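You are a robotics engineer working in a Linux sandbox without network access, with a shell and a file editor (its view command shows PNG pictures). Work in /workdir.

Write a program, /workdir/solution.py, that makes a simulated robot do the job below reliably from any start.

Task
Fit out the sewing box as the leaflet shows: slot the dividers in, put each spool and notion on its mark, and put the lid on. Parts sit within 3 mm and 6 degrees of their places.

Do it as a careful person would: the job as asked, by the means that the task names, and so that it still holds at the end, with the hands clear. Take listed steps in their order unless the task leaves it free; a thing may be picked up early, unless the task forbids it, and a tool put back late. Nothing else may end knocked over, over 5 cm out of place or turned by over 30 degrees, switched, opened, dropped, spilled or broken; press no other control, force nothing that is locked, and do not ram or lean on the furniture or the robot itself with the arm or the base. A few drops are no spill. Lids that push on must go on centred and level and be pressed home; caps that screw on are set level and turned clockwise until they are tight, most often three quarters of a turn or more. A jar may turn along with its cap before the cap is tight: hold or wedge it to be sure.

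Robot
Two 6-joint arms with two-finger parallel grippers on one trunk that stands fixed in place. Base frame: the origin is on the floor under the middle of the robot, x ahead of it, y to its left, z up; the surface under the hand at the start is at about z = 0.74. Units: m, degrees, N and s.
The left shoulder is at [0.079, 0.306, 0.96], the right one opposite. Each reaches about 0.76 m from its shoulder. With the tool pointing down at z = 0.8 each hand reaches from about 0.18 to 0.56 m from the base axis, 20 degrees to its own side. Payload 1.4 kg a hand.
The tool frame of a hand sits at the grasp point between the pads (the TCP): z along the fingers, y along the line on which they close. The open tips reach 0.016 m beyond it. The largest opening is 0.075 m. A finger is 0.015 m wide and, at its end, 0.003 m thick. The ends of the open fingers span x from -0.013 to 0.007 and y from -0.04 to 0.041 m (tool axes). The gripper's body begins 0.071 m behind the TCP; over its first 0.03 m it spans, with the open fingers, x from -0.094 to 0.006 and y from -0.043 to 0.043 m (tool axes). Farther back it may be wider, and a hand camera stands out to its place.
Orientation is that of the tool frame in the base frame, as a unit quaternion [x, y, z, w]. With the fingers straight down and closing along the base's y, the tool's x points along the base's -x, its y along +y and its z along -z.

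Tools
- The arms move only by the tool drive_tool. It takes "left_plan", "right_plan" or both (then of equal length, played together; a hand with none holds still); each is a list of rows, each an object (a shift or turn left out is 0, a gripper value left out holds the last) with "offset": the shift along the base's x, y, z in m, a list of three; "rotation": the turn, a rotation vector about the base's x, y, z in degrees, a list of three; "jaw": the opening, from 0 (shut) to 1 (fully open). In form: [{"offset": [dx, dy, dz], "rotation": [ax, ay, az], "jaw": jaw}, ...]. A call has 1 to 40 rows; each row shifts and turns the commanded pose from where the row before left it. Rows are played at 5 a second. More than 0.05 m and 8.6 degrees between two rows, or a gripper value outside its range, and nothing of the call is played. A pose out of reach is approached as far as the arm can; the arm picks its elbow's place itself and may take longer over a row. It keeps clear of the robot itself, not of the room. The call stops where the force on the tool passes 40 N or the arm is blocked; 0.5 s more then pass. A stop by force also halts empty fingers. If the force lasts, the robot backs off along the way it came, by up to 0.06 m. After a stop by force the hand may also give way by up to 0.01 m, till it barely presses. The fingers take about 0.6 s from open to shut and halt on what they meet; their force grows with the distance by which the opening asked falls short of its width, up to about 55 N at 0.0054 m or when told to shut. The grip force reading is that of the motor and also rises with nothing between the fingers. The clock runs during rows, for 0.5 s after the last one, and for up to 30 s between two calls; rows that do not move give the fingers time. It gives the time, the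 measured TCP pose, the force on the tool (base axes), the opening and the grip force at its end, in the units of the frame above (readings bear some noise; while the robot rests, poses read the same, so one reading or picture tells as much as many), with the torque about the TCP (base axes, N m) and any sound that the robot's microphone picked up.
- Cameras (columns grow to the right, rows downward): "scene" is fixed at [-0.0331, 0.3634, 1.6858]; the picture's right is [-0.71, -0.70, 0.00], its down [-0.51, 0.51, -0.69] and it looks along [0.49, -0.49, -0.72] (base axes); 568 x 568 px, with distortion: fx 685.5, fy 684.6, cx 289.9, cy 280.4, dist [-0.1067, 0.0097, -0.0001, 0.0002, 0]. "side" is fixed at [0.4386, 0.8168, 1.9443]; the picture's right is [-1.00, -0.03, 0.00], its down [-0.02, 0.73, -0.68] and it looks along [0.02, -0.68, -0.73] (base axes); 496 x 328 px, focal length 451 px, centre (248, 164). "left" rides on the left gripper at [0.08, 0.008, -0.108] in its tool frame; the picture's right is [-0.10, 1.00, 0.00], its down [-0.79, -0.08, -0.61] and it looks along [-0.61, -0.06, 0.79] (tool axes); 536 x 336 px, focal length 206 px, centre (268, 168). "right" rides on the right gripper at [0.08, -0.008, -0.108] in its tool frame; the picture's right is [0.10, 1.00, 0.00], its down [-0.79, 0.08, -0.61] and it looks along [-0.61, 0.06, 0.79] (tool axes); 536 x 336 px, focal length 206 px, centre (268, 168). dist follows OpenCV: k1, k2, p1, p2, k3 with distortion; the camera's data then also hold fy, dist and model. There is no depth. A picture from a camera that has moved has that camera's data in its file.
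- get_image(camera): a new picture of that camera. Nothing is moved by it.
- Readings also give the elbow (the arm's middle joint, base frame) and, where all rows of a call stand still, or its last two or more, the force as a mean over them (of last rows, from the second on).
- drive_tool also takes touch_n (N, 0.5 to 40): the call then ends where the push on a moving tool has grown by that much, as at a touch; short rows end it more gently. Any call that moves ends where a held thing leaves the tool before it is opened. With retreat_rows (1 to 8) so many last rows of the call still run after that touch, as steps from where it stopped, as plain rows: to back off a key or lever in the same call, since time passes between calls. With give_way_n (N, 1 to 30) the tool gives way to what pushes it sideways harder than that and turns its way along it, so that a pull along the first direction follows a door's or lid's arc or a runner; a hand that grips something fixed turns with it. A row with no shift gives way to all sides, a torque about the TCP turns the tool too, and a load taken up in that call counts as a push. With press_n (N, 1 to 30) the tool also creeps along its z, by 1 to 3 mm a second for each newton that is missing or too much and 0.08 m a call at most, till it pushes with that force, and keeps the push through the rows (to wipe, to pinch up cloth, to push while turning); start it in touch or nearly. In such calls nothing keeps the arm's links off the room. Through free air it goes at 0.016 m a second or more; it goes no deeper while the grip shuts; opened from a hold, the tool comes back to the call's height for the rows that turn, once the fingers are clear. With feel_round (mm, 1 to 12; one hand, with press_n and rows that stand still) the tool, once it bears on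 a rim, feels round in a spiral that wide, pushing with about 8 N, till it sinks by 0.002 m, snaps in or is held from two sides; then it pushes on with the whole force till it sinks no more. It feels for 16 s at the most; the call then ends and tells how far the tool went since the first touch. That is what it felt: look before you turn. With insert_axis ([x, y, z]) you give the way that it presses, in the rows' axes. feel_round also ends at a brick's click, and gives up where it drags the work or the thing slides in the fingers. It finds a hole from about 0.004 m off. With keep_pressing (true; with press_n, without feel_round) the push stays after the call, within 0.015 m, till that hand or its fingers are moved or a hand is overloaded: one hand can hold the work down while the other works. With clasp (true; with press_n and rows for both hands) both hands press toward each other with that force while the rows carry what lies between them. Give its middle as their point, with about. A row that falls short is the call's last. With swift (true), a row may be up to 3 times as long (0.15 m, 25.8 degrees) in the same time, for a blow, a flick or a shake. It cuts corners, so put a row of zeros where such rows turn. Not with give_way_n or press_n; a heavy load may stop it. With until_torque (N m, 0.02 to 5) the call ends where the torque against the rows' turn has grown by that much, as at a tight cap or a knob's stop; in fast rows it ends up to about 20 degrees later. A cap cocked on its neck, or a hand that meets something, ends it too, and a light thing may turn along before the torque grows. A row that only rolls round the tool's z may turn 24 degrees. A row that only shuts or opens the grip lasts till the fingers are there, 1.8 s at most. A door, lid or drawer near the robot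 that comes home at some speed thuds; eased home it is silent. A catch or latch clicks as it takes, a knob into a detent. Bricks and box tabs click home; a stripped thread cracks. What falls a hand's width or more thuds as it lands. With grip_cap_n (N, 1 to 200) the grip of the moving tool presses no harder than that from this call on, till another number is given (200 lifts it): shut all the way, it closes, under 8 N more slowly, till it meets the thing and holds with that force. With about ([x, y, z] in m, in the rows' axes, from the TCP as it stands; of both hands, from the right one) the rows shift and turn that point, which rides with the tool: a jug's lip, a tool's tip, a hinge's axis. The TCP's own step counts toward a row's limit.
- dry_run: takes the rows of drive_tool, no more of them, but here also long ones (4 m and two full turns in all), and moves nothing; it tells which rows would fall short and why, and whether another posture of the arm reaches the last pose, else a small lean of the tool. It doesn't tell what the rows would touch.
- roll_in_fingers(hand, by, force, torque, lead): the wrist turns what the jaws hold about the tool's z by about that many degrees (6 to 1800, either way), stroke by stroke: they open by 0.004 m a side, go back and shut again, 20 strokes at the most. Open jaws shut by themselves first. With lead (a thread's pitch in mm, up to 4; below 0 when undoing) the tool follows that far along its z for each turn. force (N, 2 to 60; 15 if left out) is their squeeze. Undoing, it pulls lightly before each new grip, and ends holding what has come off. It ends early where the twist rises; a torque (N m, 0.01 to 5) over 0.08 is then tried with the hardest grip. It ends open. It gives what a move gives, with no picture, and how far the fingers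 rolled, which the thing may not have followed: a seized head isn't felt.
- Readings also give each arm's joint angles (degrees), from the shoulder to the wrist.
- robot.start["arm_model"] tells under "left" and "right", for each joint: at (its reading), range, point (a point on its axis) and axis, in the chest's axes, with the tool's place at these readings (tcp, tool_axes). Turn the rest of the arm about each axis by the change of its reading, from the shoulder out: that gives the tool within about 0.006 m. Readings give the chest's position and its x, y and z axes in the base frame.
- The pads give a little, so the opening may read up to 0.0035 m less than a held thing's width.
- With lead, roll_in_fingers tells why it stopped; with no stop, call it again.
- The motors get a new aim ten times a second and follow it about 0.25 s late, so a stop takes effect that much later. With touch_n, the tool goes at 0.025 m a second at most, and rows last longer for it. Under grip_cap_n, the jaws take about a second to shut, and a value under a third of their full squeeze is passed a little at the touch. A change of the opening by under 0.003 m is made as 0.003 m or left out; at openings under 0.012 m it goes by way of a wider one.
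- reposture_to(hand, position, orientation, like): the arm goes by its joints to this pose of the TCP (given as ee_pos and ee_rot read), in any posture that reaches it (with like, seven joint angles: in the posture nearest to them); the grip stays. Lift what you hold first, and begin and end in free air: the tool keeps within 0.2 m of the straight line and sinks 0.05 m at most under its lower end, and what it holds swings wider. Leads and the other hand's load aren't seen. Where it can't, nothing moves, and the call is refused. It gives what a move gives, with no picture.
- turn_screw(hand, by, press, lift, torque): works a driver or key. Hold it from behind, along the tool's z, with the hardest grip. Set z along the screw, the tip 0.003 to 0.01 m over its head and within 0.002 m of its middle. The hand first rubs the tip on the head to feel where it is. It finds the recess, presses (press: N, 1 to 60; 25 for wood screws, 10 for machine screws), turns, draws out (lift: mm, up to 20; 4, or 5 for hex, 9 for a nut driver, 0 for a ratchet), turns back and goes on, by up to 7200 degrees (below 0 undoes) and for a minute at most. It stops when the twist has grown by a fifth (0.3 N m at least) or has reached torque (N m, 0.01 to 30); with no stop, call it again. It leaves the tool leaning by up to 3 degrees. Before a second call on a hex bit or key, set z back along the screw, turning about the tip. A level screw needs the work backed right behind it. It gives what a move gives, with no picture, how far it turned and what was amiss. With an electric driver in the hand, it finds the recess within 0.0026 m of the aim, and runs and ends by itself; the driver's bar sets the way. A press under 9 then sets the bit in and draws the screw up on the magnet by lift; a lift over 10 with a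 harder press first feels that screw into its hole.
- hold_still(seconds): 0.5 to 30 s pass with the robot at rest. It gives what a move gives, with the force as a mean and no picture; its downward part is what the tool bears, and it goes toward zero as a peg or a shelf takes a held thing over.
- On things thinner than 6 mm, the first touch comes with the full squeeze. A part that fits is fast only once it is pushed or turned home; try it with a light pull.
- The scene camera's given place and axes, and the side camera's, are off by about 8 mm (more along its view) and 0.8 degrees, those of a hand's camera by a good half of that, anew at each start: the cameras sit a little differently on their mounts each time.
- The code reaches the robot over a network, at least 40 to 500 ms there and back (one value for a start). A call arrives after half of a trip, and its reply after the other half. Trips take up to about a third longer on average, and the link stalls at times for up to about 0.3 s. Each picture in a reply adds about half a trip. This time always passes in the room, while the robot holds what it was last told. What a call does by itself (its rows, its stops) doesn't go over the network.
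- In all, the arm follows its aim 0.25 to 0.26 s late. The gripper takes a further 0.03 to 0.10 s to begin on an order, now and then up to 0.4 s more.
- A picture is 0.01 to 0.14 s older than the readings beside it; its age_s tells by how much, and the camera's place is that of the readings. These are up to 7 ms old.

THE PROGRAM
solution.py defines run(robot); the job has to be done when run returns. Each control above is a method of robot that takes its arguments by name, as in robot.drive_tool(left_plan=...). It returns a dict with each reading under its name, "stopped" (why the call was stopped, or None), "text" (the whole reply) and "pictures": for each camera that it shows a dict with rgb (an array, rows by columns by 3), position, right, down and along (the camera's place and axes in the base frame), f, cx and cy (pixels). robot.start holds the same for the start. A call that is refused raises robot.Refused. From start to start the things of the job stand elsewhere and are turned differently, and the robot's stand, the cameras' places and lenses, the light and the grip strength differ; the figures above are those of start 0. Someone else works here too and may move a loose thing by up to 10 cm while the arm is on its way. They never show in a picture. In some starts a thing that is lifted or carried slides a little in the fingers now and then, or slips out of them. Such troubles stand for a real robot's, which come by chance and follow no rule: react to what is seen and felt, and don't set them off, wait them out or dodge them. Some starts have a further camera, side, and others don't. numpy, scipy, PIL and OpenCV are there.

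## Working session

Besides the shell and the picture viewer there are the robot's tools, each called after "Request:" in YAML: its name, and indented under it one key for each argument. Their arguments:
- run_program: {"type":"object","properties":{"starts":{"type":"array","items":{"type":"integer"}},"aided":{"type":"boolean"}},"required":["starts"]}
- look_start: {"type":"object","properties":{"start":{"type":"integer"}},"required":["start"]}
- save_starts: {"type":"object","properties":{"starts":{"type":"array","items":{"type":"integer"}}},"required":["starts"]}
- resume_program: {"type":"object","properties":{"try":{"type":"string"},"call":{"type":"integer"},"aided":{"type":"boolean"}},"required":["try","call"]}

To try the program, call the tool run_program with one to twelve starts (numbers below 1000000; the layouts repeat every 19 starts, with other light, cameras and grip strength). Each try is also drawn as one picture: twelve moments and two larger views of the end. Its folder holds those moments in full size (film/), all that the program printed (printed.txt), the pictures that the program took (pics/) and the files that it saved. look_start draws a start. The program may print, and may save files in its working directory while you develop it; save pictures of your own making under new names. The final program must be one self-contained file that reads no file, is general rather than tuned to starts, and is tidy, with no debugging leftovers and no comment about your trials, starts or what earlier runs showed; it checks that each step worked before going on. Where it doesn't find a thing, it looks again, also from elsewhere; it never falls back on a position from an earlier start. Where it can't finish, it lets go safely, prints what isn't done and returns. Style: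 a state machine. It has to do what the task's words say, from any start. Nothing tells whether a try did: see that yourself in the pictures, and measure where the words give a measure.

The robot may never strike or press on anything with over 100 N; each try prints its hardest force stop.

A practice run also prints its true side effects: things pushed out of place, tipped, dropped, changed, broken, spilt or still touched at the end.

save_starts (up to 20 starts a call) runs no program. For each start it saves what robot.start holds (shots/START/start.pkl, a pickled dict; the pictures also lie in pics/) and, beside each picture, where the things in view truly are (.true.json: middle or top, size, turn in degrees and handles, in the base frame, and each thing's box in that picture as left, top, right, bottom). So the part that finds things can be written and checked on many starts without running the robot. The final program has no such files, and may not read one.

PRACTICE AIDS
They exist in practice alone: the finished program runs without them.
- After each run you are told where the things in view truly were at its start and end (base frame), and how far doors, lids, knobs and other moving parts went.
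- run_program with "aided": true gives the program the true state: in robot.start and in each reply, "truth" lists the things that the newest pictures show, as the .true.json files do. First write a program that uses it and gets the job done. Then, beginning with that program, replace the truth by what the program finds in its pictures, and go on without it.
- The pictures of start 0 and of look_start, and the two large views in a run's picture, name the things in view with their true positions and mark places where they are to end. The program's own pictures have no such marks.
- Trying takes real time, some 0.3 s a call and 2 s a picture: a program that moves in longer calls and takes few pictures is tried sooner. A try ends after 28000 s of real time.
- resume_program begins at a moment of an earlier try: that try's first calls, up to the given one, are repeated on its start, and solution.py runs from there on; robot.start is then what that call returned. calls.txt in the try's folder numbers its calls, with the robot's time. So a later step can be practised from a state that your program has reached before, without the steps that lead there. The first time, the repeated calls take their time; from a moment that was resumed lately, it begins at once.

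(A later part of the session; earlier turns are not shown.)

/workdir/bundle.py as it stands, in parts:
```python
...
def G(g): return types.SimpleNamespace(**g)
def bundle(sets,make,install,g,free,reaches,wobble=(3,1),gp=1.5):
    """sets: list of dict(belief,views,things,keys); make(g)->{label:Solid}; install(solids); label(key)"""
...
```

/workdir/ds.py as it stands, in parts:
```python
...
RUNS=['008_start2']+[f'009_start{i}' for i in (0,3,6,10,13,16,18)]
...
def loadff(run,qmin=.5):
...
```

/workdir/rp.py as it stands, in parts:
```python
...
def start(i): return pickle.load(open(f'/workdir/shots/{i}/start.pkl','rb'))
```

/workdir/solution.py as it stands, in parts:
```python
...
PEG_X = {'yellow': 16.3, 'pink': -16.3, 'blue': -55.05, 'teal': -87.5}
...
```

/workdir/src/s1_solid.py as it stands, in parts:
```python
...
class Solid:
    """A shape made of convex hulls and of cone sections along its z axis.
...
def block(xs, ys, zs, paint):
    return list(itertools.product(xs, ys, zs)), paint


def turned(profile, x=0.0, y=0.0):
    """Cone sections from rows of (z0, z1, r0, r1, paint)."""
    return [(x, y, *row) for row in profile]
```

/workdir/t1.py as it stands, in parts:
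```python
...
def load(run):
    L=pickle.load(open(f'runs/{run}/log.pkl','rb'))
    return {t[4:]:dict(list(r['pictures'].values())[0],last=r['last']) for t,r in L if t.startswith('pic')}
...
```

```bash
cd /workdir && cat src/s2_shapes.py src/s3_model.py
```

```text
# ------------------------------------------------------------------ shapes

def finger(side, sections):
    """A piece of a finger whose pad is at y = 0, from rows of (z, back, front, inner, outer)."""
    return Solid([([(x, side * y, z) for z, back, front, *ys in pair
                    for x in (back, front) for y in ys], 'black')
                  for pair in zip(sections, sections[1:])], step=3)


def sewing_box():
    hulls = [block((-105, 105), (-65, 65), (0, 6), 'liner')]
    for s in (-1, 1):
        hulls += [block((-113, 113), (65.1 * s, 73 * s), (0, 26), 'walnut'),
                  block((105.1 * s, 113 * s), (-65.1, 65.1), (0, 26), 'walnut'),
                  block((-108.8, 108.8), (65.1 * s, 68.9 * s), (26, 33.8), 'walnut'),
                  block((105.1 * s, 108.8 * s), (-65.1, 65.1), (26, 33.8), 'walnut')]
        for near, far in ((2.5, 6.5), (-2.5, -6.5)):
            hulls.append(block((101 * s, 105.1 * s), (near, far), (6, 33.8), 'walnut'))
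            hulls += [block((x + near, x + far), (61 * s, 65.1 * s), (6, 33.8), 'walnut')
                      for x in (-CROSS_X, CROSS_X)]
    cones = turned([(6, 23, 5.4, 5.4, 'beech'), (23, 26, 5.4, 3.9, 'beech')], THIMBLE_X, ROW_Y)
    cones += turned([(6, 25.5, 12.2, 12.2, 'beech'), (25.5, 25.55, 9, 9, 'hole')], NEEDLES_X, ROW_Y)
    for colour, x in PEG_X.items():
        cones += turned([(6, 6.1, 13.5, 13.5, colour), (6, 34, 3, 3, 'beech'),
                         (34, 36, 3, 2, 'beech')], x, ROW_Y)
    return Solid(hulls, cones)


def divider(half, notches, notch_z):
    """A slat with bevelled lower corners, and notches between two heights."""
    cuts = [-half + 2] + [x + d for x in notches for d in (-2.4, 2.4)] + [half - 2]
    hulls = [block(cuts[k:k + 2], (-2, 2), notch_z if k % 2 else (0, 28), 'beech')
             for k in range(len(cuts) - 1)]
    for s in (-1, 1):
        end = [(half - 2, 0), (half, 2), (half, 28), (half - 2, 28)]
        hulls.append(([(s * x, y, z) for x, z in end for y in (-2, 2)], 'beech'))
    return Solid(hulls, step=3)


def spool(colour):
    return Solid(cones=turned([(-0.05, 0, 3.6, 3.6, 'hole'), (0, 3, 14, 14, 'beech'),
                               (3, 42, 13, 13, colour), (42, 45, 14, 14, 'beech'),
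                               (45, 45.05, 3.6, 3.6, 'hole')]), step=3)


CROSS_X, ROW_Y, THIMBLE_X, NEEDLES_X = 35.7, 34.0, 56.1, 87.0
PEG_X = {'yellow': 16.3, 'pink': -16.3, 'blue': -55.05, 'teal': -87.5}
FINGERS = {side: finger(side, [(16, -6.1, 7, 0, 1.8), (4, -17.2, 7.3, 0, 3.85),
                               (-12.3, -29.1, 7.75, 0.4, 6.5), (-45, -58.5, 8.65, 2.4, 19.5)])
           for side in (-1, 1)}
KNUCKLES = {side: finger(side, [(-45, -59, 9, 2, 20.5), (-52, -66, 9.5, 2, 24.5),
                                (-70, -80, 10, 2, 25)]) for side in (-1, 1)}
HAND = Solid([block((-94, 10), (-48, 48), (-101, -71), 'black'),
              block((-10, 10), (-45, 45), (-71, -57), 'black'),
              block((-80, -10), (-35, 35), (-250, -101), 'black'),
              block((-10, 70), (-12, 12), (-124, -112), 'black')], step=8)
CAMERA = Solid([block((-13, 13), (-13, 13), (-26, 0), 'black')], step=6)
BOARD = Solid([block((-155, 155), (-400, 400), (0, 7.9), 'beech'),
               block((-155, 155), (-400, 400), (7.9, 8), 'board')], step=10)
BOX = sewing_box()
RACK = Solid([block((-45, 45), (-65, 65), (0, 13), 'beech')], step=6)
LID = Solid([block((-113, 113), (-73, 73), (0, 36), 'walnut'),
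             block((-103, 103), (-63, 63), (36, 36.1), 'patch')],
            turned([(36, 42, 5, 5, 'brass'), (39, 44, 4, 9, 'brass'), (44, 52, 9, 9, 'brass'),
                    (52, 57, 9, 4, 'brass')]), step=5)
LONG_DIVIDER = divider(104.5, (-CROSS_X, CROSS_X), (0, 14))
SHORT_DIVIDER = divider(64.5, (0,), (14, 28))
NEEDLE_CASE = Solid(cones=turned([(0, 22, 8, 8, 'purple'), (22, 33, 8.2, 8.2, 'white'),
                                  (33, 47, 8.5, 8.5, 'purple')]), step=2.5)
THIMBLE = Solid(cones=turned([(0, 3, 9, 9, 'brass'), (3, 21, 8.5, 7.5, 'brass'),
                              (21, 24, 7.5, 4, 'brass')]), step=2.5)
TIN = Solid(cones=turned([(0, 34, 19.3, 19.3, 'green'), (34, 43, 20, 20, 'steel'),
                          (43, 43.05, 17, 17, 'green')]), step=3)
TAPE = Solid(cones=turned([(0, 19, 19, 19, 'tape')]), step=3)
CUSHION = Solid(cones=turned([(0, 10, 23.5, 23.5, 'beech'), (10, 20, 20, 23, 'red'),
                              (20, 30, 23, 20, 'red'), (30, 38, 20, 13, 'red'),
                              (38, 42, 13, 3, 'red')]), step=3)


# ----------------------------------------------------- what the robot believes

class Belief:
    """The joint covariance of the errors of everything that is estimated."""

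    def __init__(self):
        self.cov = np.zeros((0, 0))
        self.members = []

    def enrol(self, member, cov):
        self.members.append(member)
        self.cov = block_diag(self.cov, cov)
        return slice(len(self.cov) - len(cov), len(self.cov))

    def reset(self, slot, cov):
        self.cov[slot, :] = self.cov[:, slot] = 0
        self.cov[slot, slot] = cov

    def loosen(self, slot, cov):
        self.cov[slot, slot] += cov

    def correct(self, step):
        for member in self.members:
            member.correct(step[member.slot])

    def snapshot(self):
        return self.cov.copy(), [dict(vars(member)) for member in self.members]

    def restore(self, snapshot):
        self.cov = snapshot[0].copy()
        for member, state in zip(self.members, snapshot[1]):
            vars(member).update(state)


class Arm:
    """An arm's readings, its last command and its calibration.

    The true joint angles are the read ones plus offsets, plus sag under
    gravity, plus a play that changes as the joints move.
    """

    OFFSET = np.array([3, 4, 4, 4, 3, 3]) * DEG
    SAG = np.array([1.0, 1.0, 1.0]) * DEG
    PLAY = np.array([0.15, 0.15, 0.2, 0.25, 0.25, 0.25]) * DEG

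    def __init__(self, name, belief, start):
        self.name, self.belief = name, belief
        self.side = 1 if name == 'left' else -1
        self.shoulder = np.array([60.0, 300.0 * self.side, 960.0])
        self.errors = np.zeros(15)
        picture = start['pictures'][name]
        axes = np.array([picture['right'], picture['down'], picture['along']]).T
        axes = Rotation.from_matrix(self.pose_read(start)[:3, :3].T @ axes).as_matrix()
        self.mount = frame((80, 8 * self.side, -108), axes)
        self.slot = belief.enrol(self, block_diag(
            np.diag(np.r_[self.OFFSET, self.SAG, self.PLAY] ** 2), spread((4, 4, 8), 0.7)))
        self.play = slice(self.slot.start + 9, self.slot.start + 15)
        self.mount_slot = slice(self.slot.start + 15, self.slot.stop)
        self.aim = self.pose_read(start)
        self.joints = solve_joints(self.shoulder, self.aim)
        self.read(start)

    def pose_read(self, reply):
        return frame(1000 * np.array(reply[self.name + '_ee_pos']),
                     Rotation.from_quat(reply[self.name + '_ee_rot']).as_matrix())

    def read(self, reply):
        """Take over new readings; the play is forgotten as far as the joints moved."""
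        joints = solve_joints(self.shoulder, self.pose_read(reply))
        joints = self.joints if joints is None else joints
        moved = abs(joints - self.joints)
        keep = np.exp(-moved.max() / (20 * DEG) - np.minimum(moved / (2 * DEG), 0.25))
        cov = self.belief.cov
        cov[self.play, :] *= keep[:, None]
        cov[:, self.play] *= keep
        self.belief.loosen(self.play, np.diag((1 - keep ** 2) * self.PLAY ** 2))
        self.errors = np.r_[self.errors[:9], self.errors[9:] * keep]
        self.joints = joints
        self.width = 1000 * reply[self.name + '_grip_width']
        self.force = np.array(reply[self.name + '_force'])

    def correct(self, step):
        self.errors = self.errors + step[:15]
        self.mount = self.mount @ nudge(step[15:])

    def bending(self, joints):
        """The matrix that turns the calibration into joint errors in this posture."""
        tool, points, axes = chain(self.shoulder, joints)
        weight = carry(tool, np.array([-40.0, 0.0, -130.0]))
        levers = np.cross(axes[1:4], points[1:4] - weight)[:, 2] / (400, 250, 100)
        return np.c_[np.eye(6), np.eye(6)[:, 1:4] * levers, np.eye(6)]

    def tool(self, joints=None):
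        """The true pose of the tool."""
        joints = self.joints if joints is None else joints
        return chain(self.shoulder, joints + self.bending(joints) @ self.errors)[0]

    def tool_twists(self, joints):
        """Base-frame twists of the tool per error in the belief."""
        bending = self.bending(joints)
        _, points, axes = chain(self.shoulder, joints + bending @ self.errors)
        out = np.zeros((6, len(self.belief.cov)))
        out[:, self.slot][:, :15] = np.c_[np.cross(points, axes), axes].T @ bending
        return out

    def joints_for(self, pose):
        """The readings at which the tool truly has this pose, or None."""
        true = solve_joints(self.shoulder, pose)
        if true is None:
            return None
        return true - self.bending(true - self.errors[:6]) @ self.errors

    def slack(self, pose):
        """How far the joints stay within their limits at this pose."""
        joints = self.joints_for(pose)
        if joints is None:
            return -1.0
        return min((joints - JOINT_LOW).min(), (JOINT_HIGH - joints).min())

    def gripper(self, tool, width):
        """The placed solids of the hand."""
        jaws = [(solids[side], tool @ frame((0, side * width / 2, 0)))
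                for solids in (FINGERS, KNUCKLES) for side in (-1, 1)]
        return jaws + [(HAND, tool), (CAMERA, tool @ self.mount)]


class Thing:
    """A rigid thing; its pose is in the base frame, or in the tool's while held."""

    def __init__(self, name, solid, belief):
        self.name, self.solid, self.belief = name, solid, belief
        self.local = None
        self.holder = None
        self.slot = belief.enrol(self, spread(1, 1))

    def correct(self, step):
        if self.local is not None:
            self.local = self.local @ nudge(step)

    def pose(self):
        return self.local if self.holder is None else self.holder.tool() @ self.local

    def centre(self):
        return carry(self.pose(), self.solid.middle)

    def put(self, pose, shift, turn, holder=None):
        """Start afresh from a pose, with deviations along the base's or the tool's axes."""
        self.holder = holder
        self.local = pose if holder is None else inverse(holder.tool()) @ pose
        axes = block_diag(self.local[:3, :3], self.local[:3, :3])
        self.belief.reset(self.slot, axes.T @ spread(shift, turn) @ axes)
```

```bash
cd /workdir && cat src/s4_vision.py src/s5_robot.py
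```

```text
# ------------------------------------------------------------------ seeing

class View:
    """One picture from a hand camera, with the arms' readings beside it."""

    def __init__(self, picture, arm, arms):
        self.arm = arm
        self.postures = {a: (a.joints, a.width) for a in arms}
        self.rgb = picture['rgb'].astype(np.float32)
        self.linear = (self.rgb / 255) ** 2.2
        self.focal = picture['f']
        self.centre = np.array([picture['cx'], picture['cy']]) - 0.5
        self.size = np.array(self.rgb.shape[1::-1])
        self.wobble = np.zeros(6)
        self.cast = None
        self.stage([])

    def stage(self, things):
        """Place the camera, the hands and the things as they are now believed to be."""
        tools = {arm: arm.tool(joints) for arm, (joints, _) in self.postures.items()}
        self.pose = tools[self.arm] @ self.arm.mount @ nudge(self.wobble)
        self.placed = {}
        for thing in things:
            pose = thing.local if thing.holder is None else tools[thing.holder] @ thing.local
            self.placed[thing] = (thing.solid, pose)
        for arm, (_, width) in self.postures.items():
            parts = arm.gripper(tools[arm], width)
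            for k, part in enumerate(parts[:-1] if arm is self.arm else parts):
                self.placed[arm, k] = part

    def project(self, points):
        local = carry(inverse(self.pose), points)
        return local[:, :2] / np.maximum(local[:, 2:], 1.0) * self.focal + self.centre

    def within(self, pixels, margin=3):
        return ((pixels > margin) & (pixels < self.size - 1 - margin)).all(1)

    def rays(self, pixels):
        return unit(np.c_[(pixels - self.centre) / self.focal, np.ones(len(pixels))]) \
            @ self.pose[:3, :3].T

    def on_level(self, pixels, height):
        rays, eye = self.rays(pixels), self.pose[:3, 3]
        return eye + rays * (height - eye[2]) / np.minimum(rays[:, 2:], -1e-3)

    def trace(self, rays, placed=None):
        """Depth, paint and normal of what the models put along each ray."""
        eye = self.pose[:3, 3]
        depth = np.minimum((TABLE - eye[2]) / np.minimum(rays[:, 2], -1e-6), 3000.0)
        paint = np.zeros(len(rays), int)
        normal = np.tile(UP, (len(rays), 1))
        for solid, pose in self.placed.values() if placed is None else placed:
            middle = carry(pose, solid.middle) - eye
            k = np.flatnonzero(middle @ middle - np.maximum(rays @ middle, 0) ** 2
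                               < solid.radius ** 2)
            if len(k):
                d, p, n = solid.cast(carry(inverse(pose), eye), rays[k] @ pose[:3, :3])
                nearer = d < depth[k]
                k = k[nearer]
                depth[k], paint[k], normal[k] = d[nearer], p[nearer], n[nearer] @ pose[:3, :3].T
        return depth, paint, normal

    def grid(self, step):
        return np.mgrid[step // 2:self.size[0]:step, step // 2:self.size[1]:step].reshape(2, -1).T

    def balance(self):
        """Estimate the picture's exposure and colour cast from the large surfaces."""
        pixels = self.grid(12)
        rays = self.rays(pixels)
        depth, paint, normal = self.trace(rays)
        x, y, _ = (self.pose[:3, 3] + rays * depth[:, None]).T
        known = np.isin(paint, [PAINTS.index(p) for p in ('table', 'board', 'liner', 'patch')])
        known &= (normal[:, 2] > 0.9) & (x > 190) & (x < 700) & (y > -650) & (y < 380)
        casts = (tone(self.rgb[pixels[:, 1], pixels[:, 0]]) - TONE_MEAN[paint])[known]
        casts = casts[np.hypot(casts[:, 1], casts[:, 2]) < 0.35]
        self.cast = np.median(casts, 0) if len(casts) > 15 else np.zeros(3)

    def edges(self, key):
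        """Those points on a placed solid's edges that should show as clean steps."""
        solid, pose = self.placed[key]
        eye = self.pose[:3, 3]
        local, along = solid.outline(carry(inverse(pose), eye))
        points = carry(pose, local)
        pixels = self.project(points)
        k = np.flatnonzero(self.within(pixels) & ((points - eye) @ self.pose[:3, 2] > 15))
        far = np.linalg.norm(points[k] - eye, axis=1)
        k = k[self.trace((points[k] - eye) / far[:, None])[0] > far - 1.2]
        tangent = (self.project(points[k] + 0.1 * along[k] @ pose[:3, :3].T) - pixels[k]) * 10
        across = unit(tangent)[:, ::-1] * (-1, 1)
        beside = pixels[k] + np.array([-1.8, -0.3, 0.3, 1.8])[:, None, None] * across
        depth, paint, normal = self.trace(self.rays(beside.reshape(-1, 2)))
        logs = (TONE_MEAN[paint] @ TONE_TO_LOG + 0.38 * (normal[:, 2:] - 1)).reshape(4, -1, 3)
        steps = np.linalg.norm(np.diff(logs, axis=0), axis=2)
        clean = (steps[1] > 0.18) & (np.maximum(steps[0], steps[2]) < 0.45 * steps[1])
        depth, paint = depth.reshape(4, -1)[1:3], paint.reshape(4, -1)[1:3]
        own = depth < np.linalg.norm(points[k] - eye, axis=1) + 6
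        own &= (paint != 0) | (paint[::-1] == 0)
        share = np.minimum(np.linalg.norm(tangent, axis=1) * solid.step / 4, 1)
        found = dict(index=k, local=local[k], pixel=pixels[k], across=across, paint=paint.T,
                     own=own.T, contrast=logs[2] - logs[1], share=share)
        return {name: value[clean] for name, value in found.items()}

    def match(self, edges, reach):
        """Search across each edge point; gives the offsets found and their weights."""
        pitch = max(0.5, reach / 12)
        half = int(round(max(1.0, reach / 5) / pitch))
        count = int(reach / pitch) + half + 1
        offsets = np.arange(-count, count + 1) * pitch
        across = edges['across']
        profile = 0
        for aside in np.array([-1, 0, 1]) * max(0.8, pitch):
            at = (edges['pixel'] + aside * across[:, ::-1] * (1, -1))[:, None] \
                + offsets[:, None] * across[:, None]
            profile = profile + cv2.remap(self.linear, at.astype(np.float32), None,
                                          cv2.INTER_CUBIC, borderMode=cv2.BORDER_REPLICATE) / 3
        total = np.cumsum(np.pad(np.maximum(profile, 1e-4), ((0, 0), (1, 0), (0, 0))), axis=1)
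        means = (total[:, half:] - total[:, :-half]) / half
        before, after = means[:, :-half], means[:, half:]
        offsets = (offsets[half - 1:-half] + offsets[half:len(offsets) - half + 1]) / 2
        wanted = np.linalg.norm(edges['contrast'], axis=1)[:, None]
        way = (edges['contrast'] / wanted)[:, None]
        tones = [tone(255 * side ** (1 / 2.2)) for side in (before, after)]
        contrast = ((tones[1] - tones[0]) @ TONE_TO_LOG * way).sum(2)
        slope = ((after - before) * way / (means.mean(1, keepdims=True) + 0.01)).sum(2)
        odd = sum(edges['own'][:, s, None] * oddness(tones[s] - self.cast, edges['paint'][:, s, None])
                  for s in (0, 1)) / np.maximum(edges['own'].sum(1), 1)[:, None]
        likely = 1 / (1 + (odd / (12 if reach > 10 else 40)) ** 2)
        score = np.minimum(contrast, 0.4 * wanted) * likely * np.exp(-0.5 * (offsets / reach) ** 2)
        peak = (slope[:, 1:-1] >= slope[:, :-2]) & (slope[:, 1:-1] > slope[:, 2:])
        score = np.where(peak, score[:, 1:-1], 0)
        row, best = np.arange(len(score)), score.argmax(1)
        a, b, c = (slope[row, best + k] for k in range(3))
        offset = offsets[best + 1] + pitch / 2 * (a - c) / np.minimum(a - 2 * b + c, -1e-9)
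        weight = np.clip((contrast * likely)[row, best + 1] / 0.25, 0, 1) * (score[row, best] > 0.03)
        return np.where(weight > 0, offset, 0), weight


def fit(belief, views, things, keys, reaches, wobble=(0.15, 0.05)):
    """Adjust the belief until the edges of some models lie on those in the pictures.

    `keys` are things, or (arm, number) for fingers; the search across the
    edges narrows through `reaches` (pixels).  Gives per key how many edge
    points should be in view and which share of them is found in place.
    """
    size = len(belief.cov)
    prior = block_diag(np.linalg.inv(belief.cov), *[np.linalg.inv(spread(*wobble))] * len(views))
    total = np.r_[np.zeros(size), np.concatenate([view.wobble for view in views])]
    for reach in reaches:
        matches = []
        for view in views:
            view.stage(things)
            if view.cast is None or reach > 10:
                view.balance()
            matches.append({})
            for key in keys:
                edges = view.edges(key)
                if len(edges['index']):
                    offset, edges['weight'] = view.match(edges, reach)
                    edges['found'] = edges['pixel'] + offset[:, None] * edges['across']
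                    matches[-1][key] = edges
        for _ in range(3):
            info, pull = prior.copy(), prior @ total
            for number, (view, matched) in enumerate(zip(views, matches)):
                view.stage(things)
                moves = {arm: np.pad(arm.tool_twists(joints), ((0, 0), (0, 6 * len(views))))
                         for arm, (joints, _) in view.postures.items()}
                camera = moves[view.arm].copy()
                camera[:, view.arm.mount_slot] = twists(view.pose)
                camera[:, size + 6 * number:size + 6 * number + 6] = twists(view.pose)
                for key, edges in matched.items():
                    pose = view.placed[key][1]
                    move = moves.get(key[0] if isinstance(key, tuple) else key.holder, 0) - camera
                    if not isinstance(key, tuple):
                        move[:, key.slot] = twists(pose)
                    points = carry(pose, edges['local'])
                    seen, across = carry(inverse(view.pose), points), edges['across']
                    edges['miss'] = ((view.project(points) - edges['found']) * across).sum(1)
                    slope = np.c_[across, -(across * seen[:, :2]).sum(1) / seen[:, 2]]
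                    slope = (slope * view.focal / seen[:, 2:]) @ view.pose[:3, :3].T
                    slope = np.c_[slope, np.cross(points, slope)]
                    weight = edges['weight'] * edges['share'] / (0.3 + 0.25 * reach) ** 2 \
                        / (1 + (edges['miss'] / (0.3 + 0.3 * reach)) ** 2) ** 2
                    info += move.T @ (slope.T * weight @ slope) @ move
                    pull += move.T @ (slope.T @ (weight * edges['miss']))
            step = -np.linalg.solve(info, pull)
            total += step
            belief.correct(step)
            for view, shake in zip(views, total[size:].reshape(-1, 6)):
                view.wobble = shake.copy()
    cov = np.linalg.inv(info)[:size, :size]
    belief.cov = (cov + cov.T) / 2
    quality = {}
    for key in keys:
        sets = [matched[key] for matched in matches if key in matched]
        count = sum(edges['share'].sum() for edges in sets)
        good = sum(edges['share'] @ ((edges['weight'] > 0) & (abs(edges['miss']) < 0.8))
                   for edges in sets)
        quality[key] = (count, good / max(count, 1e-9))
    for view, matched in zip(views, matches):
        view.stage(things)
        view.matched = matched
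    return quality


# ------------------------------------------------------------------ moving

ROW_SHIFT, ROW_TURN = 35.0, 8.0 * DEG
FULL_OPEN = 75.0


def eased(pose_at, speed=ROW_SHIFT):
    """Poses along a path over [0, 1], in the fewest rows that start and end gently."""
    for count in itertools.count(1):
        poses = [pose_at((1 - np.cos(np.pi * k / count)) / 2) for k in range(count + 1)]
        if all(np.linalg.norm(b[:3, 3] - a[:3, 3]) < speed
               and np.trace(a[:3, :3].T @ b[:3, :3]) > 1 + 2 * np.cos(ROW_TURN)
               for a, b in zip(poses, poses[1:])):
            return poses[1:]


class Rig:
    """The robot: its two arms, their cameras and the plain ways to move them."""

    def __init__(self, robot, belief):
        self.robot = robot
        self.arms = [Arm(name, belief, robot.start) for name in ('left', 'right')]
        self.left, self.right = self.arms

    def other(self, arm):
        return self.left if arm is self.right else self.right

    def picture(self, arm):
        reply = self.robot.get_image(camera=arm.name)
        return View(reply['pictures'][arm.name], arm, self.arms)

    def play(self, paths, widths=None, rest=4, **options):
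        """Drive arms through commanded poses and let them rest; false if stopped."""
        length = max(map(len, paths.values())) + rest
        for first in range(0, length, 40):
            plans = {}
            for arm, path in paths.items():
                rows = plans[arm.name + '_plan'] = []
                for k in range(first, min(first + 40, length)):
                    pose = path[k] if k < len(path) else arm.aim
                    rows.append({
                        'offset': ((pose[:3, 3] - arm.aim[:3, 3]) / 1000).tolist(),
                        'rotation': (rotvec(pose[:3, :3] @ arm.aim[:3, :3].T) / DEG).tolist()})
                    arm.aim = pose
                if widths and arm in widths:
                    rows[0]['jaw'] = float(np.clip(widths[arm] / FULL_OPEN, 0, 1))
            self.reply = self.robot.drive_tool(**plans, **options)
            for arm in self.arms:
                arm.read(self.reply)
            if self.reply['stopped'] or 'out of reach' in self.reply['text']:
                for arm in paths:
                    arm.aim = arm.pose_read(self.reply)
                return False
        return True

    @staticmethod
    def sweep(arm, poses, speed=ROW_SHIFT):
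        """A path that turns the joints evenly from one true pose to the next."""
        path, start = [], solve_joints(arm.shoulder, arm.aim)
        start = arm.joints if start is None else start
        for pose in poses:
            goal = arm.joints_for(pose)
            path += eased(lambda s: chain(arm.shoulder, start + s * (goal - start))[0], speed)
            start = goal
        return path
```

```bash
cd /workdir && cat build.sh dev.py rp.py ds.py bundle.py x_survey.py
```

```text
#!/bin/bash
# build.sh [main file]  -> lib.py (library), solution.py (library + main + dev wrapper)
cd /workdir
cat src/s0_geom.py src/s1a_paint.py src/s1_solid.py $(ls src/s[2-8]_*.py) > lib.py
if [ -n "$1" ]; then cat lib.py "$1" dev.py > solution.py; fi


# ---- development wrapper
import pickle as _pickle, traceback as _tb, time as _time
class _Rec:
    def __init__(s,robot):
        s.r=robot; s.Refused=robot.Refused; s.start=robot.start; s.log=[('start',{},s.pack(robot.start))]
    def pack(s,r):
        r=dict(r); r['pictures']={k:dict(p,rgb=cv2.imencode('.png',p['rgb'])[1]) for k,p in (r.get('pictures') or {}).items()}; return r
    def __getattr__(s,n):
        def call(**k):
            r=getattr(s.r,n)(**k); s.log.append((n,k,s.pack(r))); return r
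        return call
_run=run
def run(robot):
    np.set_printoptions(precision=2,suppress=True,linewidth=170)
    if getattr(robot,'offline',False) is True: return _run(robot)
    rec=_Rec(robot)
    try: _run(rec)
    except Exception: print(_tb.format_exc()[-1500:])
    finally: _pickle.dump(rec.log,open('rec.pkl','wb'))
import pickle,glob,cv2,numpy as np,json
np.set_printoptions(precision=2,suppress=True,linewidth=170)
def unpack(r):
    r=dict(r); r['pictures']={k:dict(p,rgb=cv2.imdecode(p['rgb'],1)) for k,p in r.get('pictures',{}).items()}; return r
def folder(run): return sorted(glob.glob(f'/workdir/runs/*{run}'))[-1]
class Done(BaseException): pass
class Replay:
    offline=True
    class Refused(Exception): pass
    def __init__(s,run):
        s.log=pickle.load(open(folder(run)+'/rec.pkl','rb')); s.start=unpack(s.log[0][2]); s.i=0
    def __getattr__(s,n):
        def call(**k):
            s.i+=1
            if s.i>=len(s.log): raise Done('end')
            if s.log[s.i][0]!=n or (n=='get_image' and k!=s.log[s.i][1]): raise Done(f'diverged at {s.i}')
            return unpack(s.log[s.i][2])
        return call
def start(i): return pickle.load(open(f'/workdir/shots/{i}/start.pkl','rb'))
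import lib as S, rp, time
from lib import *
from mont import mont
RUNS=['008_start2']+[f'009_start{i}' for i in (0,3,6,10,13,16,18)]
def views_of(run,n=None):
    R=rp.Replay(run); belief=Belief(); rig=Rig(R,belief); V=[]; truth={}
    for name,k,r in R.log[1:]:
        if name=='get_image':
            arm=rig.left if k['camera']=='left' else rig.right
            v=View(rp.unpack(r)['pictures'][arm.name],arm,rig.arms); v.truth=r.get('truth'); V.append(v)
            if n and len(V)>=n: break
        else:
            for a in rig.arms: a.read(r)
    return belief,rig,V
def draw(v,sc=2,crop=None,gam=.75,txt=''):
    im=cv2.resize((255*(v.rgb[...,::-1]/255)**gam).astype(np.uint8),None,fx=sc,fy=sc,interpolation=cv2.INTER_CUBIC)
    for key,e in getattr(v,'matched',{}).items():
        if key not in v.placed: continue
        px=v.project(carry(v.placed[key][1],e['local']))
        for i,p in enumerate(px):
            c=(255,0,255) if e['weight'][i]==0 else (0,255,0) if abs(e['miss'][i])<.8 else (0,0,255)
            cv2.circle(im,tuple(((p+.5)*sc*16-8).astype(int)),14,c,-1,cv2.LINE_AA,4)
    if crop is not None: im=im[int(crop[1]*sc):int(crop[3]*sc),int(crop[0]*sc):int(crop[2]*sc)].copy()
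    cv2.putText(im,txt,(4,14),0,.5,(0,0,255))
    return im
def guess_board(V):
    P=[]
    for v in V:
        px=v.grid(4); t=tone(v.rgb[px[:,1],px[:,0]]); px=px[(t[:,1]<-.22)&(t[:,2]<-.08)&(t[:,2]>t[:,1])]
        px=px[v.rays(px)[:,2]<-.6]; P.append(v.on_level(px,TABLE+8))
    P=np.vstack(P); a,b=np.percentile(P[:,1],[.5,99.5]); return flat(np.percentile(P[:,0],3)+155,(a+b)/2,TABLE)
def calib(run,n=None):
    belief,rig,V=views_of(run,n); board=Thing('board',BOARD,belief); board.put(guess_board(V[:12]),(30,40,.1),(.02,.02,2)); g=board.local[:3,3].copy()
    keys=[board]+[(a,k) for a in rig.arms for k in (0,1)]
    q=fit(belief,V[:12],[board],keys,(60,45,30,20,12,7,4,2),wobble=(1.2,.3))
    return belief,rig,V,board,q,g
def main():
    for run in RUNS:
        t=time.time(); belief,rig,V,board,q,g=calib(run,12)
        tr=[x['centre'] for v in V for x in v.truth if x['name'].startswith('green')][0]
        print(run,g[:2],board.local[:2,3],tr[:2],'%.1f'%(yaw_of(board.local)/DEG),np.array([x[1] for x in q.values()]),'%.1fs'%(time.time()-t))
        for a in rig.arms: print('   ',a.errors[:9]/DEG,a.mount[:3,3],'wob',np.array([v.wobble*np.repeat([1,1/DEG],3) for v in V if v.arm is a]).std(0))
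        if run==RUNS[0]: mont([draw(v,1) for v in V],'v/a.png',3)
KEY={'sewing box':'box','long divider':'long','short divider':'short','teal wooden spool':'teal','blue wooden spool':'blue','pink wooden spool':'pink','yellow wooden spool':'yellow','brass thimble':'thimble','needle case':'needles','red pincushion':'cushion','rolled measuring tape':'tape','safety pin tin':'tin','sewing box lid':'lid','green project board':'board','divider holder':'rack'}
def solids():
    return dict(box=S.BOX,long=S.LONG_DIVIDER,short=S.SHORT_DIVIDER,thimble=S.THIMBLE,needles=S.NEEDLE_CASE,cushion=S.CUSHION,tape=S.TAPE,tin=S.TIN,lid=S.LID,board=S.BOARD,rack=S.RACK,**{c:spool(c) for c in PEG_X})
def truthset(run,n=None):
    belief,rig,V=views_of(run,n); T={}; sol=solids()
    for v in V:
        for t in v.truth or []:
            if t['name'] in KEY:
                k=KEY[t['name']]; T.setdefault(k,{})[tuple(t['centre'])]=t
    things=[]
    for k,ts in T.items():
        if len(ts)>1 and k!='short': continue
        for t in ts.values():
            if t['tilt']: continue
            th=Thing(k,sol[k],belief); c=1000*np.array(t['centre']); z=round(t['foot_top_z'][0]*1000)
            th.put(flat(c[0],c[1],z,(t['yaw']+(90 if k in('board','rack') else 0))*DEG),(.5,.5,.05),(.02,.02,.4)); things.append(th)
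    cov=belief.cov.copy(); board=[t for t in things if t.name=='board']; fg=[(a,k) for a in rig.arms for k in (0,1)]
    fit(belief,V[:12],board,board+fg,(60,45,30,20,12,7,4),wobble=(1.2,.3))
    big=[t for t in things if t.name in('board','box','rack')]
    for rs in ((12,7),(5,3)):
        belief.cov=cov.copy(); fit(belief,V,things,things+fg,rs,wobble=(2,.5))
    return dict(belief=belief,views=V,things=things,keys=things+fg,cov=cov,rig=rig,run=run)
def loadff(run,qmin=.5):
    import pickle
    belief,rig,V=views_of(run); d=pickle.load(open(f'v/ff_{run}.pkl','rb')); sol=solids(); things=[]
    for a,(e,m) in zip(rig.arms,d['arms']): a.errors,a.mount=e,m
    for n,T in d['things']:
        th=Thing(n,sol[n],belief); th.put(T,(.4,.4,.05),(.02,.02,.3)); things.append(th)
    for v,w in zip(V,d['w']): v.wobble=w; v.stage(things); v.balance()
    for a in rig.arms: belief.reset(a.slot,np.eye(21)*1e-12)
    return dict(belief=belief,views=[v for v,q in zip(V,d['Q']) if q>qmin],things=things,keys=things,cov=belief.cov.copy(),rig=rig,run=run)
def closest(sets,name,pt,n,size=40,out=400,gam=.7,front=None):
    c=[]
    for d in sets:
        for t in d['things']:
            if t.name!=name: continue
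            for v in d['views']:
                for p in np.atleast_2d(pt):
                    P=carry(t.local,p[None].astype(float)); z=carry(inverse(v.pose),P)[0,2]; u=v.project(P); r=size*v.focal/max(z,1)/2
                    far=np.linalg.norm(P-v.pose[:3,3])
                    if z>30 and v.within(u,r).all() and v.trace(unit(P-v.pose[:3,3]))[0][0]>far-6: c.append((z,len(c),v,u[0],r))
    ims=[]
    for z,_,v,u,r in sorted(c)[:n]:
        sc=int(np.ceil(out/(2*r))); ims.append(cv2.resize(draw(v,sc,(int(u[0]-r),int(u[1]-r),int(u[0]+r),int(u[1]+r)),gam),(out,out),interpolation=cv2.INTER_AREA))
    return ims
from ds import *
import inspect,types
src=inspect.getsource(S.fit).replace("                    info += move.T","                    edges['w']=weight; edges['J']=slope@move\n                    info += move.T").replace("    quality = {}","    belief.info=info\n    quality = {}")
exec(src.replace('def fit','def fit2'),S.__dict__); fit2=S.fit2
def G(g): return types.SimpleNamespace(**g)
def bundle(sets,make,install,g,free,reaches,wobble=(3,1),gp=1.5):
    """sets: list of dict(belief,views,things,keys); make(g)->{label:Solid}; install(solids); label(key)"""
    g=dict(g)
    for reach in reaches:
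        sol=make(g); install(sol); alt=[make(dict(g,**{f:g[f]+1e-3})) for f in free]; m=len(free); H=np.eye(m)/gp**2; b=np.zeros(m); ms=[]
        for d in sets:
            B=d['belief']; B.cov=d['cov'].copy(); B.pullback=None
            fit2(B,d['views'],d['things'],d['keys'],[reach],wobble); C=np.zeros((len(B.info),m))
            for v in d['views']:
                for key,e in v.matched.items():
                    solid,pose=v.placed[key]; lab=[l for l,s in sol.items() if s is solid]
                    if not lab: continue
                    eye=carry(inverse(pose),v.pose[:3,3]); P0=solid.outline(eye)[0]; u0=v.project(carry(pose,P0[e['index']])); K=np.zeros((len(u0),m))
                    for j,a in enumerate(alt):
                        P1=a[lab[0]].outline(eye)[0]
                        if len(P1)!=len(P0): continue
                        K[:,j]=((v.project(carry(pose,P1[e['index']]))-u0)*e['across']).sum(1)/1e-3
                    K[abs(K)>50]=0
                    H+=K.T*e['w']@K; b+=K.T@(e['w']*e['miss']); C+=e['J'].T*e['w']@K; ms+=list(abs(e['miss'][e['weight']>0]))
            H-=C.T@np.linalg.solve(B.info,C)
        x=-np.linalg.solve(H,b)
        for f,dx in zip(free,x): g[f]+=float(np.clip(dx,-3,3))
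    sd=np.sqrt(np.diag(np.linalg.inv(H))); install(make(g))
    print('median %.3f n %d'%(np.median(ms),len(ms)),' '.join(f'{f}={g[f]:.2f}({s:.2f})' for f,s in zip(free,sd)))
    return g
def run(robot):
    belief=Belief(); rig=Rig(robot,belief)
    R=[(300,-380,950,0,8,75),(380,-330,900,50,15,0),(460,-450,930,-15,25,75),(460,-150,930,0,25,0),(380,-200,900,-55,15,75),(300,-130,950,0,8,0)]
    L=[(300,60,950,0,8,75),(450,80,930,0,25,0),(380,150,900,50,15,75),(440,290,930,0,25,0),(360,300,900,-55,15,75),(300,320,950,0,8,0)]
    for r,l in zip(R,L):
        P={};W={}
        for arm,(x,y,z,h,t,w) in ((rig.right,r),(rig.left,l)):
            T=tool_pose((x,y,z),h*DEG,t*DEG); P[arm]=rig.sweep(arm,[T]); W[arm]=w
        if not rig.play(P,W,rest=5): print(rig.reply['text'][:200])
        for arm in rig.arms: rig.picture(arm)
    truth={}
    for e in robot.log:
        for t in e[2].get('truth') or []: truth.setdefault((t['name'],round(t['centre'][1],2)),t)
    rng=np.random.default_rng(int(abs(rig.left.aim[0,3]*100)))
    home={a:tool_pose((280,a.side*380,950),0,8*DEG) for a in rig.arms}
    jobs={a:[] for a in rig.arms}
    for (n,_),t in truth.items():
        if n.startswith(('caddy','green','short','divider')): continue
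        c=1000*np.array(t['centre']); arm=rig.left if c[1]>-30 else rig.right
        for rep in range(2 if 'lid' in n or 'box' in n or 'divider' in n else 1):
            for k in range(300):
                h=rng.uniform(-70,70)*DEG; tl=rng.uniform(0,35)*DEG; back=rng.uniform(-20,40)+60*np.tan(tl)
                T=tool_pose((c[0]-back*np.cos(h),c[1]-back*np.sin(h),rng.uniform(845,865)),h,tl)
                if arm.slack(T)>4*DEG: jobs[arm].append(T); break
    for arm in rig.arms:
        o=rig.other(arm); rig.play({o:rig.sweep(o,[home[o]])},rest=0)
        for T in sorted(jobs[arm],key=lambda T:T[1,3]):
            if not rig.play({arm:rig.sweep(arm,[T])},{arm:rng.choice([0,40,75])},rest=5): print(rig.reply['text'][:200])
            rig.picture(arm)
```

```bash
cd /workdir && export OMP_NUM_THREADS=1 OPENBLAS_NUM_THREADS=1 && cat f_all.py f_kin.py | head -80; cat > f_dims.py <<'E'
from bundle import *
import pickle,sys
def make(g):
    g=G(g); o={}
    hulls=[block((-g.ix,g.ix),(-g.iy,g.iy),(0,g.fl),'liner')]
    for s in (-1,1):
        hulls+=[block((-g.ox,g.ox),((g.iy+.1)*s,g.oy*s),(0,g.sh),'walnut'),block(((g.ix+.1)*s,g.ox*s),(-g.iy-.1,g.iy+.1),(0,g.sh),'walnut'),
                block((-g.lx,g.lx),((g.iy+.1)*s,g.ly*s),(g.sh,g.top),'walnut'),block(((g.ix+.1)*s,g.lx*s),(-g.iy-.1,g.iy+.1),(g.sh,g.top),'walnut')]
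        for near,far in ((g.r0,g.r1),(-g.r0,-g.r1)):
            hulls.append(block(((g.ix-g.rd)*s,(g.ix+.1)*s),(near,far),(g.fl,g.rt),'walnut'))
            hulls+=[block((x+near,x+far),((g.iy-g.rd)*s,(g.iy+.1)*s),(g.fl,g.rt),'walnut') for x in (-g.cx,g.cx)]
    cones=turned([(g.fl,g.th1,g.tr,g.tr,'beech'),(g.th1,g.th2,g.tr,g.tr2,'beech')],g.tx,g.ry)
    cones+=turned([(g.fl,g.nh,g.nr,g.nr,'beech'),(g.nh,g.nh+.05,g.nri,g.nri,'hole')],g.nx,g.ry)
    for c,x in (('yellow',g.p0),('pink',-g.p0),('blue',g.p1),('teal',g.p2)):
        cones+=turned([(g.fl,g.fl+.1,g.mr,g.mr,c),(g.fl,g.ph-2,g.pr,g.pr,'beech'),(g.ph-2,g.ph,g.pr,g.pr-1,'beech')],x,g.ry)
    o['box']=Solid(hulls,cones)
    o['rack']=Solid([block((-g.kx,g.kx),(-g.ky,g.ky),(0,g.kh),'beech')],step=6)
    o['lid']=Solid([block((-g.Lx,g.Lx),(-g.Ly,g.Ly),(0,g.Lh),'walnut'),block((-g.Px,g.Px),(-g.Py,g.Py),(g.Lh,g.Lh+.1),'patch')],
       turned([(g.Lh,g.k0+3,g.ks,g.ks,'brass'),(g.k0,g.k1,4,g.kr,'brass'),(g.k1,g.k2,g.kr,g.kr,'brass'),(g.k2,57,g.kr,g.kt,'brass')]),step=5)
    def div(half,notches,nz):
        cuts=[-half+2]+[x+d for x in notches for d in (-g.dn,g.dn)]+[half-2]
        h=[block(cuts[k:k+2],(-g.dt,g.dt),nz if k%2 else (0,g.dh),'beech') for k in range(len(cuts)-1)]
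        for s in (-1,1):
            end=[(half-2,0),(half,2),(half,g.dh),(half-2,g.dh)]
            h.append(([(s*x,y,z) for x,z in end for y in (-g.dt,g.dt)],'beech'))
        return Solid(h,step=3)
    o['long']=div(g.dl,(-g.dcx,g.dcx),(0,g.dz1)); o['short']=div(g.ds,(0,),(g.dz2,g.dh))
    for c in PEG_X: o[c]=Solid(cones=turned([(-.05,0,g.sb,g.sb,'hole'),(0,g.sf,g.sR,g.sR,'beech'),(g.sf,g.sH-g.sf,g.sr,g.sr,c),(g.sH-g.sf,g.sH,g.sR,g.sR,'beech'),(g.sH,g.sH+.05,g.sb,g.sb,'hole')]),step=3)
    o['needles']=Solid(cones=turned([(0,g.n1,g.nr1,g.nr1,'purple'),(g.n1,g.n2,g.nr2,g.nr2,'white'),(g.n2,g.n3,g.nr3,g.nr3,'purple')]),step=2.5)
    o['thimble']=Solid(cones=turned([(0,g.m1,g.mr1,g.mr1,'brass'),(g.m1,g.m2,g.mr2,g.mr3,'brass'),(g.m2,g.m3,g.mr3,g.mr4,'brass')]),step=2.5)
    o['tin']=Solid(cones=turned([(0,g.i1,g.ir1,g.ir1,'green'),(g.i1,g.i2,g.ir2,g.ir2,'steel'),(g.i2,g.i2+.05,g.ir3,g.ir3,'green')]),step=3)
    o['tape']=Solid(cones=turned([(0,g.a1,g.ar,g.ar,'tape')]),step=3)
    o['cushion']=Solid(cones=turned([(0,g.c1,g.cr1,g.cr1,'beech'),(g.c1,20,g.cr2,g.cr3,'red'),(20,30,g.cr3,g.cr4,'red'),(30,37,g.cr4,g.cr5,'red'),(37,g.c2,g.cr5,3,'red')]),step=3)
    o['board']=Solid([block((-g.bx,g.bx),(-g.by,g.by),(0,7.9),'beech'),block((-g.bx,g.bx),(-g.by,g.by),(7.9,8),'board')],step=10)
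    return o
g=dict(ix=105,iy=65,fl=6,ox=113,oy=73,sh=26,lx=108.8,ly=68.9,top=33.8,r0=2.5,r1=6,rd=4,rt=33.7,cx=35.7,th1=23,th2=26,tr=5.4,tr2=3.9,tx=56.1,ry=34,nh=25.5,nr=12.2,nri=9,nx=87,p0=16.3,p1=-55.05,p2=-87.5,mr=13.5,ph=36,pr=3,
 kx=45,ky=65,kh=13,Lx=113,Ly=73,Lh=36,Px=101,Py=61,k0=39,ks=5,k1=44,kr=9,k2=52,kt=4,dn=2.4,dt=2,dh=28,dl=104.5,dcx=35.7,dz1=14,ds=64.5,dz2=14,sb=3.6,sf=3,sR=14,sH=45,sr=13,
 n1=22,nr1=8,n2=33,nr2=8.2,n3=47,nr3=8.5,m1=3,mr1=9,m2=21,mr2=8.5,mr3=7.5,m3=24,mr4=6,i1=34,ir1=19.3,i2=43,ir2=20,ir3=17,a1=19,ar=19,c1=12,cr1=23.5,cr2=20,cr3=23,cr4=20,cr5=13,c2=42,bx=155,by=400)
if __name__=='__main__':
    sets=[loadff(r) for r in RUNS]
    def install(sol):
        for d in sets:
            for t in d['things']: t.solid=sol[t.name]
    t=time.time()
    g=bundle(sets,make,install,g,list(g),(4,3,3,2,2,1.5),wobble=(3,1))
    print(time.time()-t)
    pickle.dump(g,open('v/g.pkl','wb'))
    pickle.dump([dict(w=[v.wobble for v in d['views']],things=[(t.name,t.local) for t in d['things']]) for d in sets],open('v/g_state.pkl','wb'))
E
./build.sh; timeout 570 python f_dims.py
```

```text
from bundle import *
import pickle
sets=[truthset(r) for r in RUNS[:2]]
def crop(v,t,half=None):
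    p=v.project(carry(t.local,t.solid.points)); lo,hi=p.min(0),p.max(0); c=(lo+hi)/2; r=max(hi-lo)/2+5
    if not v.within(c[None]).all(): return None
    x0=int(np.clip(c[0]-r,0,max(536-2*r,0))); y0=int(np.clip(c[1]-r,0,max(336-2*r,0))); r=min(r,168)
    return draw(v,int(np.ceil(390/(2*r))),(x0,y0,x0+int(2*r),y0+int(2*r)),.7,t.name)
ims=[]
for nm in ('box','lid','rack','long','short','pink','teal','thimble','needles','cushion','tin','tape'):
    best=max(((v.matched[t]['share'].sum(),i,v,t) for d in sets for t in d['things'] if t.name==nm for i,v in enumerate(d['views']) if t in v.matched),key=lambda x:x[0],default=None)
    if best: c=crop(best[2],best[3]); ims+=[cv2.resize(c,(390,390),interpolation=cv2.INTER_AREA)] if c is not None else []
mont(ims,'v/a.png',4)
for d in sets:
    for a in d['rig'].arms: print('   ',a.errors[:9]/DEG,a.mount[:3,3],'wob',np.array([v.wobble*np.repeat([1,1/DEG],3) for v in d['views'] if v.arm is a]).std(0))
from bundle import *
import pickle,sys
def freefit(run):
    belief,rig,V=views_of(run); T={}; sol=solids()
    for v in V:
        for t in v.truth or []:
            if t['name'] in KEY: T.setdefault(KEY[t['name']],{})[tuple(t['centre'])]=t
    things=[]
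    for k,ts in T.items():
        if len(ts)>1 and k!='short': continue
        for t in ts.values():
            if t['tilt']: continue
            th=Thing(k,sol[k],belief); c=1000*np.array(t['centre']); z=round(t['foot_top_z'][0]*1000)
            th.put(flat(c[0],c[1],z,(t['yaw']+(90 if k in('board','rack') else 0))*DEG),(.4,.4,.05),(.02,.02,.3)); things.append(th)
    cov=belief.cov.copy(); board=[t for t in things if t.name=='board']; fg=[(a,k) for a in rig.arms for k in (0,1)]
    fit(belief,V[:12],board,board+fg,(60,45,30,20,12,7,4,2),wobble=(1.2,.3)); fit(belief,V[:12],things,things,(6,4,2),wobble=(1.2,.3))
    snap=belief.snapshot(); Q=[]
    for v in V:
        best=None; w0=v.wobble.copy()
        for rs in ((4,3,2),(10,6,4,3,2),(30,20,12,8,5,3,2)):
            belief.restore(snap); belief.cov=np.eye(len(belief.cov))*1e-12; v.wobble=w0.copy()
            q=fit(belief,[v],things,things,rs,(8,2)); n=sum(c for c,_ in q.values()); s=sum(c*x for c,x in q.values())/max(n,1)
            if best is None or s>best[0]: best=(s,v.wobble.copy(),n)
        v.wobble=best[1]; Q.append(best[0])
    belief.restore(snap); print(run,np.array(Q))
    return dict(belief=belief,views=V,things=things,keys=things,cov=cov,rig=rig,run=run,Q=Q)
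if __name__=='__main__':
    for r in RUNS[int(sys.argv[1])::2]:
        d=freefit(r); pickle.dump(dict(w=[v.wobble for v in d['views']],arms=[(a.errors,a.mount) for a in d['rig'].arms],things=[(t.name,t.local) for t in d['things']],Q=d['Q']),open(f'v/ff_{r}.pkl','wb'))
median 0.354 n 255030 ix=106.27(0.04) iy=66.18(0.04) fl=6.63(0.04) ox=114.29(0.05) oy=74.53(0.04) sh=25.63(0.03) lx=109.65(0.04) ly=70.03(0.04) top=33.52(0.03) r0=2.81(0.06) r1=6.21(0.05) rd=3.40(0.06) rt=33.81(0.06) cx=36.34(0.04) th1=23.44(0.12) th2=26.57(0.10) tr=5.47(0.04) tr2=3.35(0.10) tx=57.07(0.05) ry=35.01(0.03) nh=26.02(0.05) nr=12.34(0.04) nri=9.01(0.04) nx=88.42(0.05) p0=16.60(0.02) p1=-56.10(0.03) p2=-89.11(0.05) mr=13.83(0.02) ph=36.39(0.06) pr=3.02(0.02) kx=46.04(0.05) ky=65.72(0.04) kh=12.69(0.05) Lx=114.48(0.08) Ly=73.58(0.05) Lh=36.07(0.05) Px=101.63(0.08) Py=61.03(0.06) k0=36.60(0.94) ks=7.61(0.10) k1=44.12(0.24) kr=10.20(0.09) k2=55.36(0.11) kt=4.73(0.60) dn=2.76(0.06) dt=1.99(0.01) dh=28.01(0.03) dl=105.97(0.10) dcx=36.25(0.09) dz1=13.54(0.18) ds=65.03(0.08) dz2=14.66(0.27) sb=3.98(0.02) sf=3.23(0.03) sR=14.65(0.02) sH=45.01(0.04) sr=13.49(0.02) n1=20.55(0.07) nr1=7.63(0.04) n2=31.97(0.06) nr2=8.23(0.03) n3=46.39(0.06) nr3=8.25(0.02) m1=0.76(0.22) mr1=9.50(0.04) m2=20.92(0.08) mr2=9.22(0.06) mr3=7.45(0.03) m3=23.08(0.07) mr4=6.04(0.04) i1=34.17(0.07) ir1=18.53(0.03) i2=43.64(0.06) ir2=19.79(0.03) ir3=16.58(0.02) a1=18.60(0.08) ar=18.88(0.04) c1=13.28(0.13) cr1=23.14(0.04) cr2=20.11(0.11) cr3=23.16(0.04) cr4=22.01(0.03) cr5=16.69(0.03) c2=43.58(0.38) bx=155.76(0.05) by=401.53(0.09)
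281.5965459346771
```

```bash
cd /workdir && python - <<'E'
import json,glob,collections
S=collections.defaultdict(list)
for i in range(19):
    f=sorted(glob.glob(f'shots/{i}/**/*scene*.true.json',recursive=True))[0]
    d=json.load(open(f)); d=d if isinstance(d,list) else d.get('things',d)
    for t in d:
        if not t.get('tilt'): S[t['name']].append(tuple(t['size']))
for k,v in S.items(): print(k,collections.Counter(v).most_common(4))
print(d[0])
import rp
p=rp.start(0)['pictures']['right']; print({k:v for k,v in p.items() if k!='rgb'})
print([round(rp.start(i)['pictures']['right']['f'],1) for i in range(19)])
E
```

```text
sewing box [((0.226, 0.146, 0.036), 19)]
long divider [((0.209, 0.004, 0.028), 19)]
short divider [((0.129, 0.004, 0.028), 38)]
teal wooden spool [((0.028, 0.028, 0.045), 16)]
pink wooden spool [((0.028, 0.028, 0.045), 16)]
yellow wooden spool [((0.028, 0.028, 0.045), 16)]
brass thimble [((0.018, 0.018, 0.024), 19)]
needle case [((0.017, 0.017, 0.047), 18)]
safety pin tin [((0.04, 0.04, 0.043), 16)]
sewing box lid [((0.226, 0.146, 0.057), 16)]
caddy [((0.25, 0.315, 0.062), 13)]
green project board [((0.8, 0.31, 0.008), 18)]
blue wooden spool [((0.028, 0.028, 0.045), 15)]
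rolled measuring tape [((0.038, 0.038, 0.019), 13)]
red pincushion [((0.047, 0.047, 0.042), 13)]
divider holder [((0.13, 0.09, 0.013), 6)]
{'name': 'sewing box', 'centre': [0.638, -0.078, 0.766], 'size': [0.226, 0.146, 0.036], 'yaw': -90.0, 'tilt': 0, 'foot_top_z': [0.748, 0.784], 'box': [185, 218, 295, 313]}
{'position': array([ 0.22, -0.27,  1.08]), 'right': array([-0.09,  1.  ,  0.01]), 'down': array([0.78, 0.07, 0.62]), 'along': array([ 0.62,  0.06, -0.78]), 'f': 206.4, 'cx': 268.0, 'cy': 168.0, 'age_s': 0.034}
[206.4, 206.4, 206.4, 206.4, 206.4, 206.4, 206.4, 206.4, 206.4, 206.4, 206.4, 206.4, 206.4, 206.4, 206.4, 206.4, 206.4, 206.4, 206.4]
```

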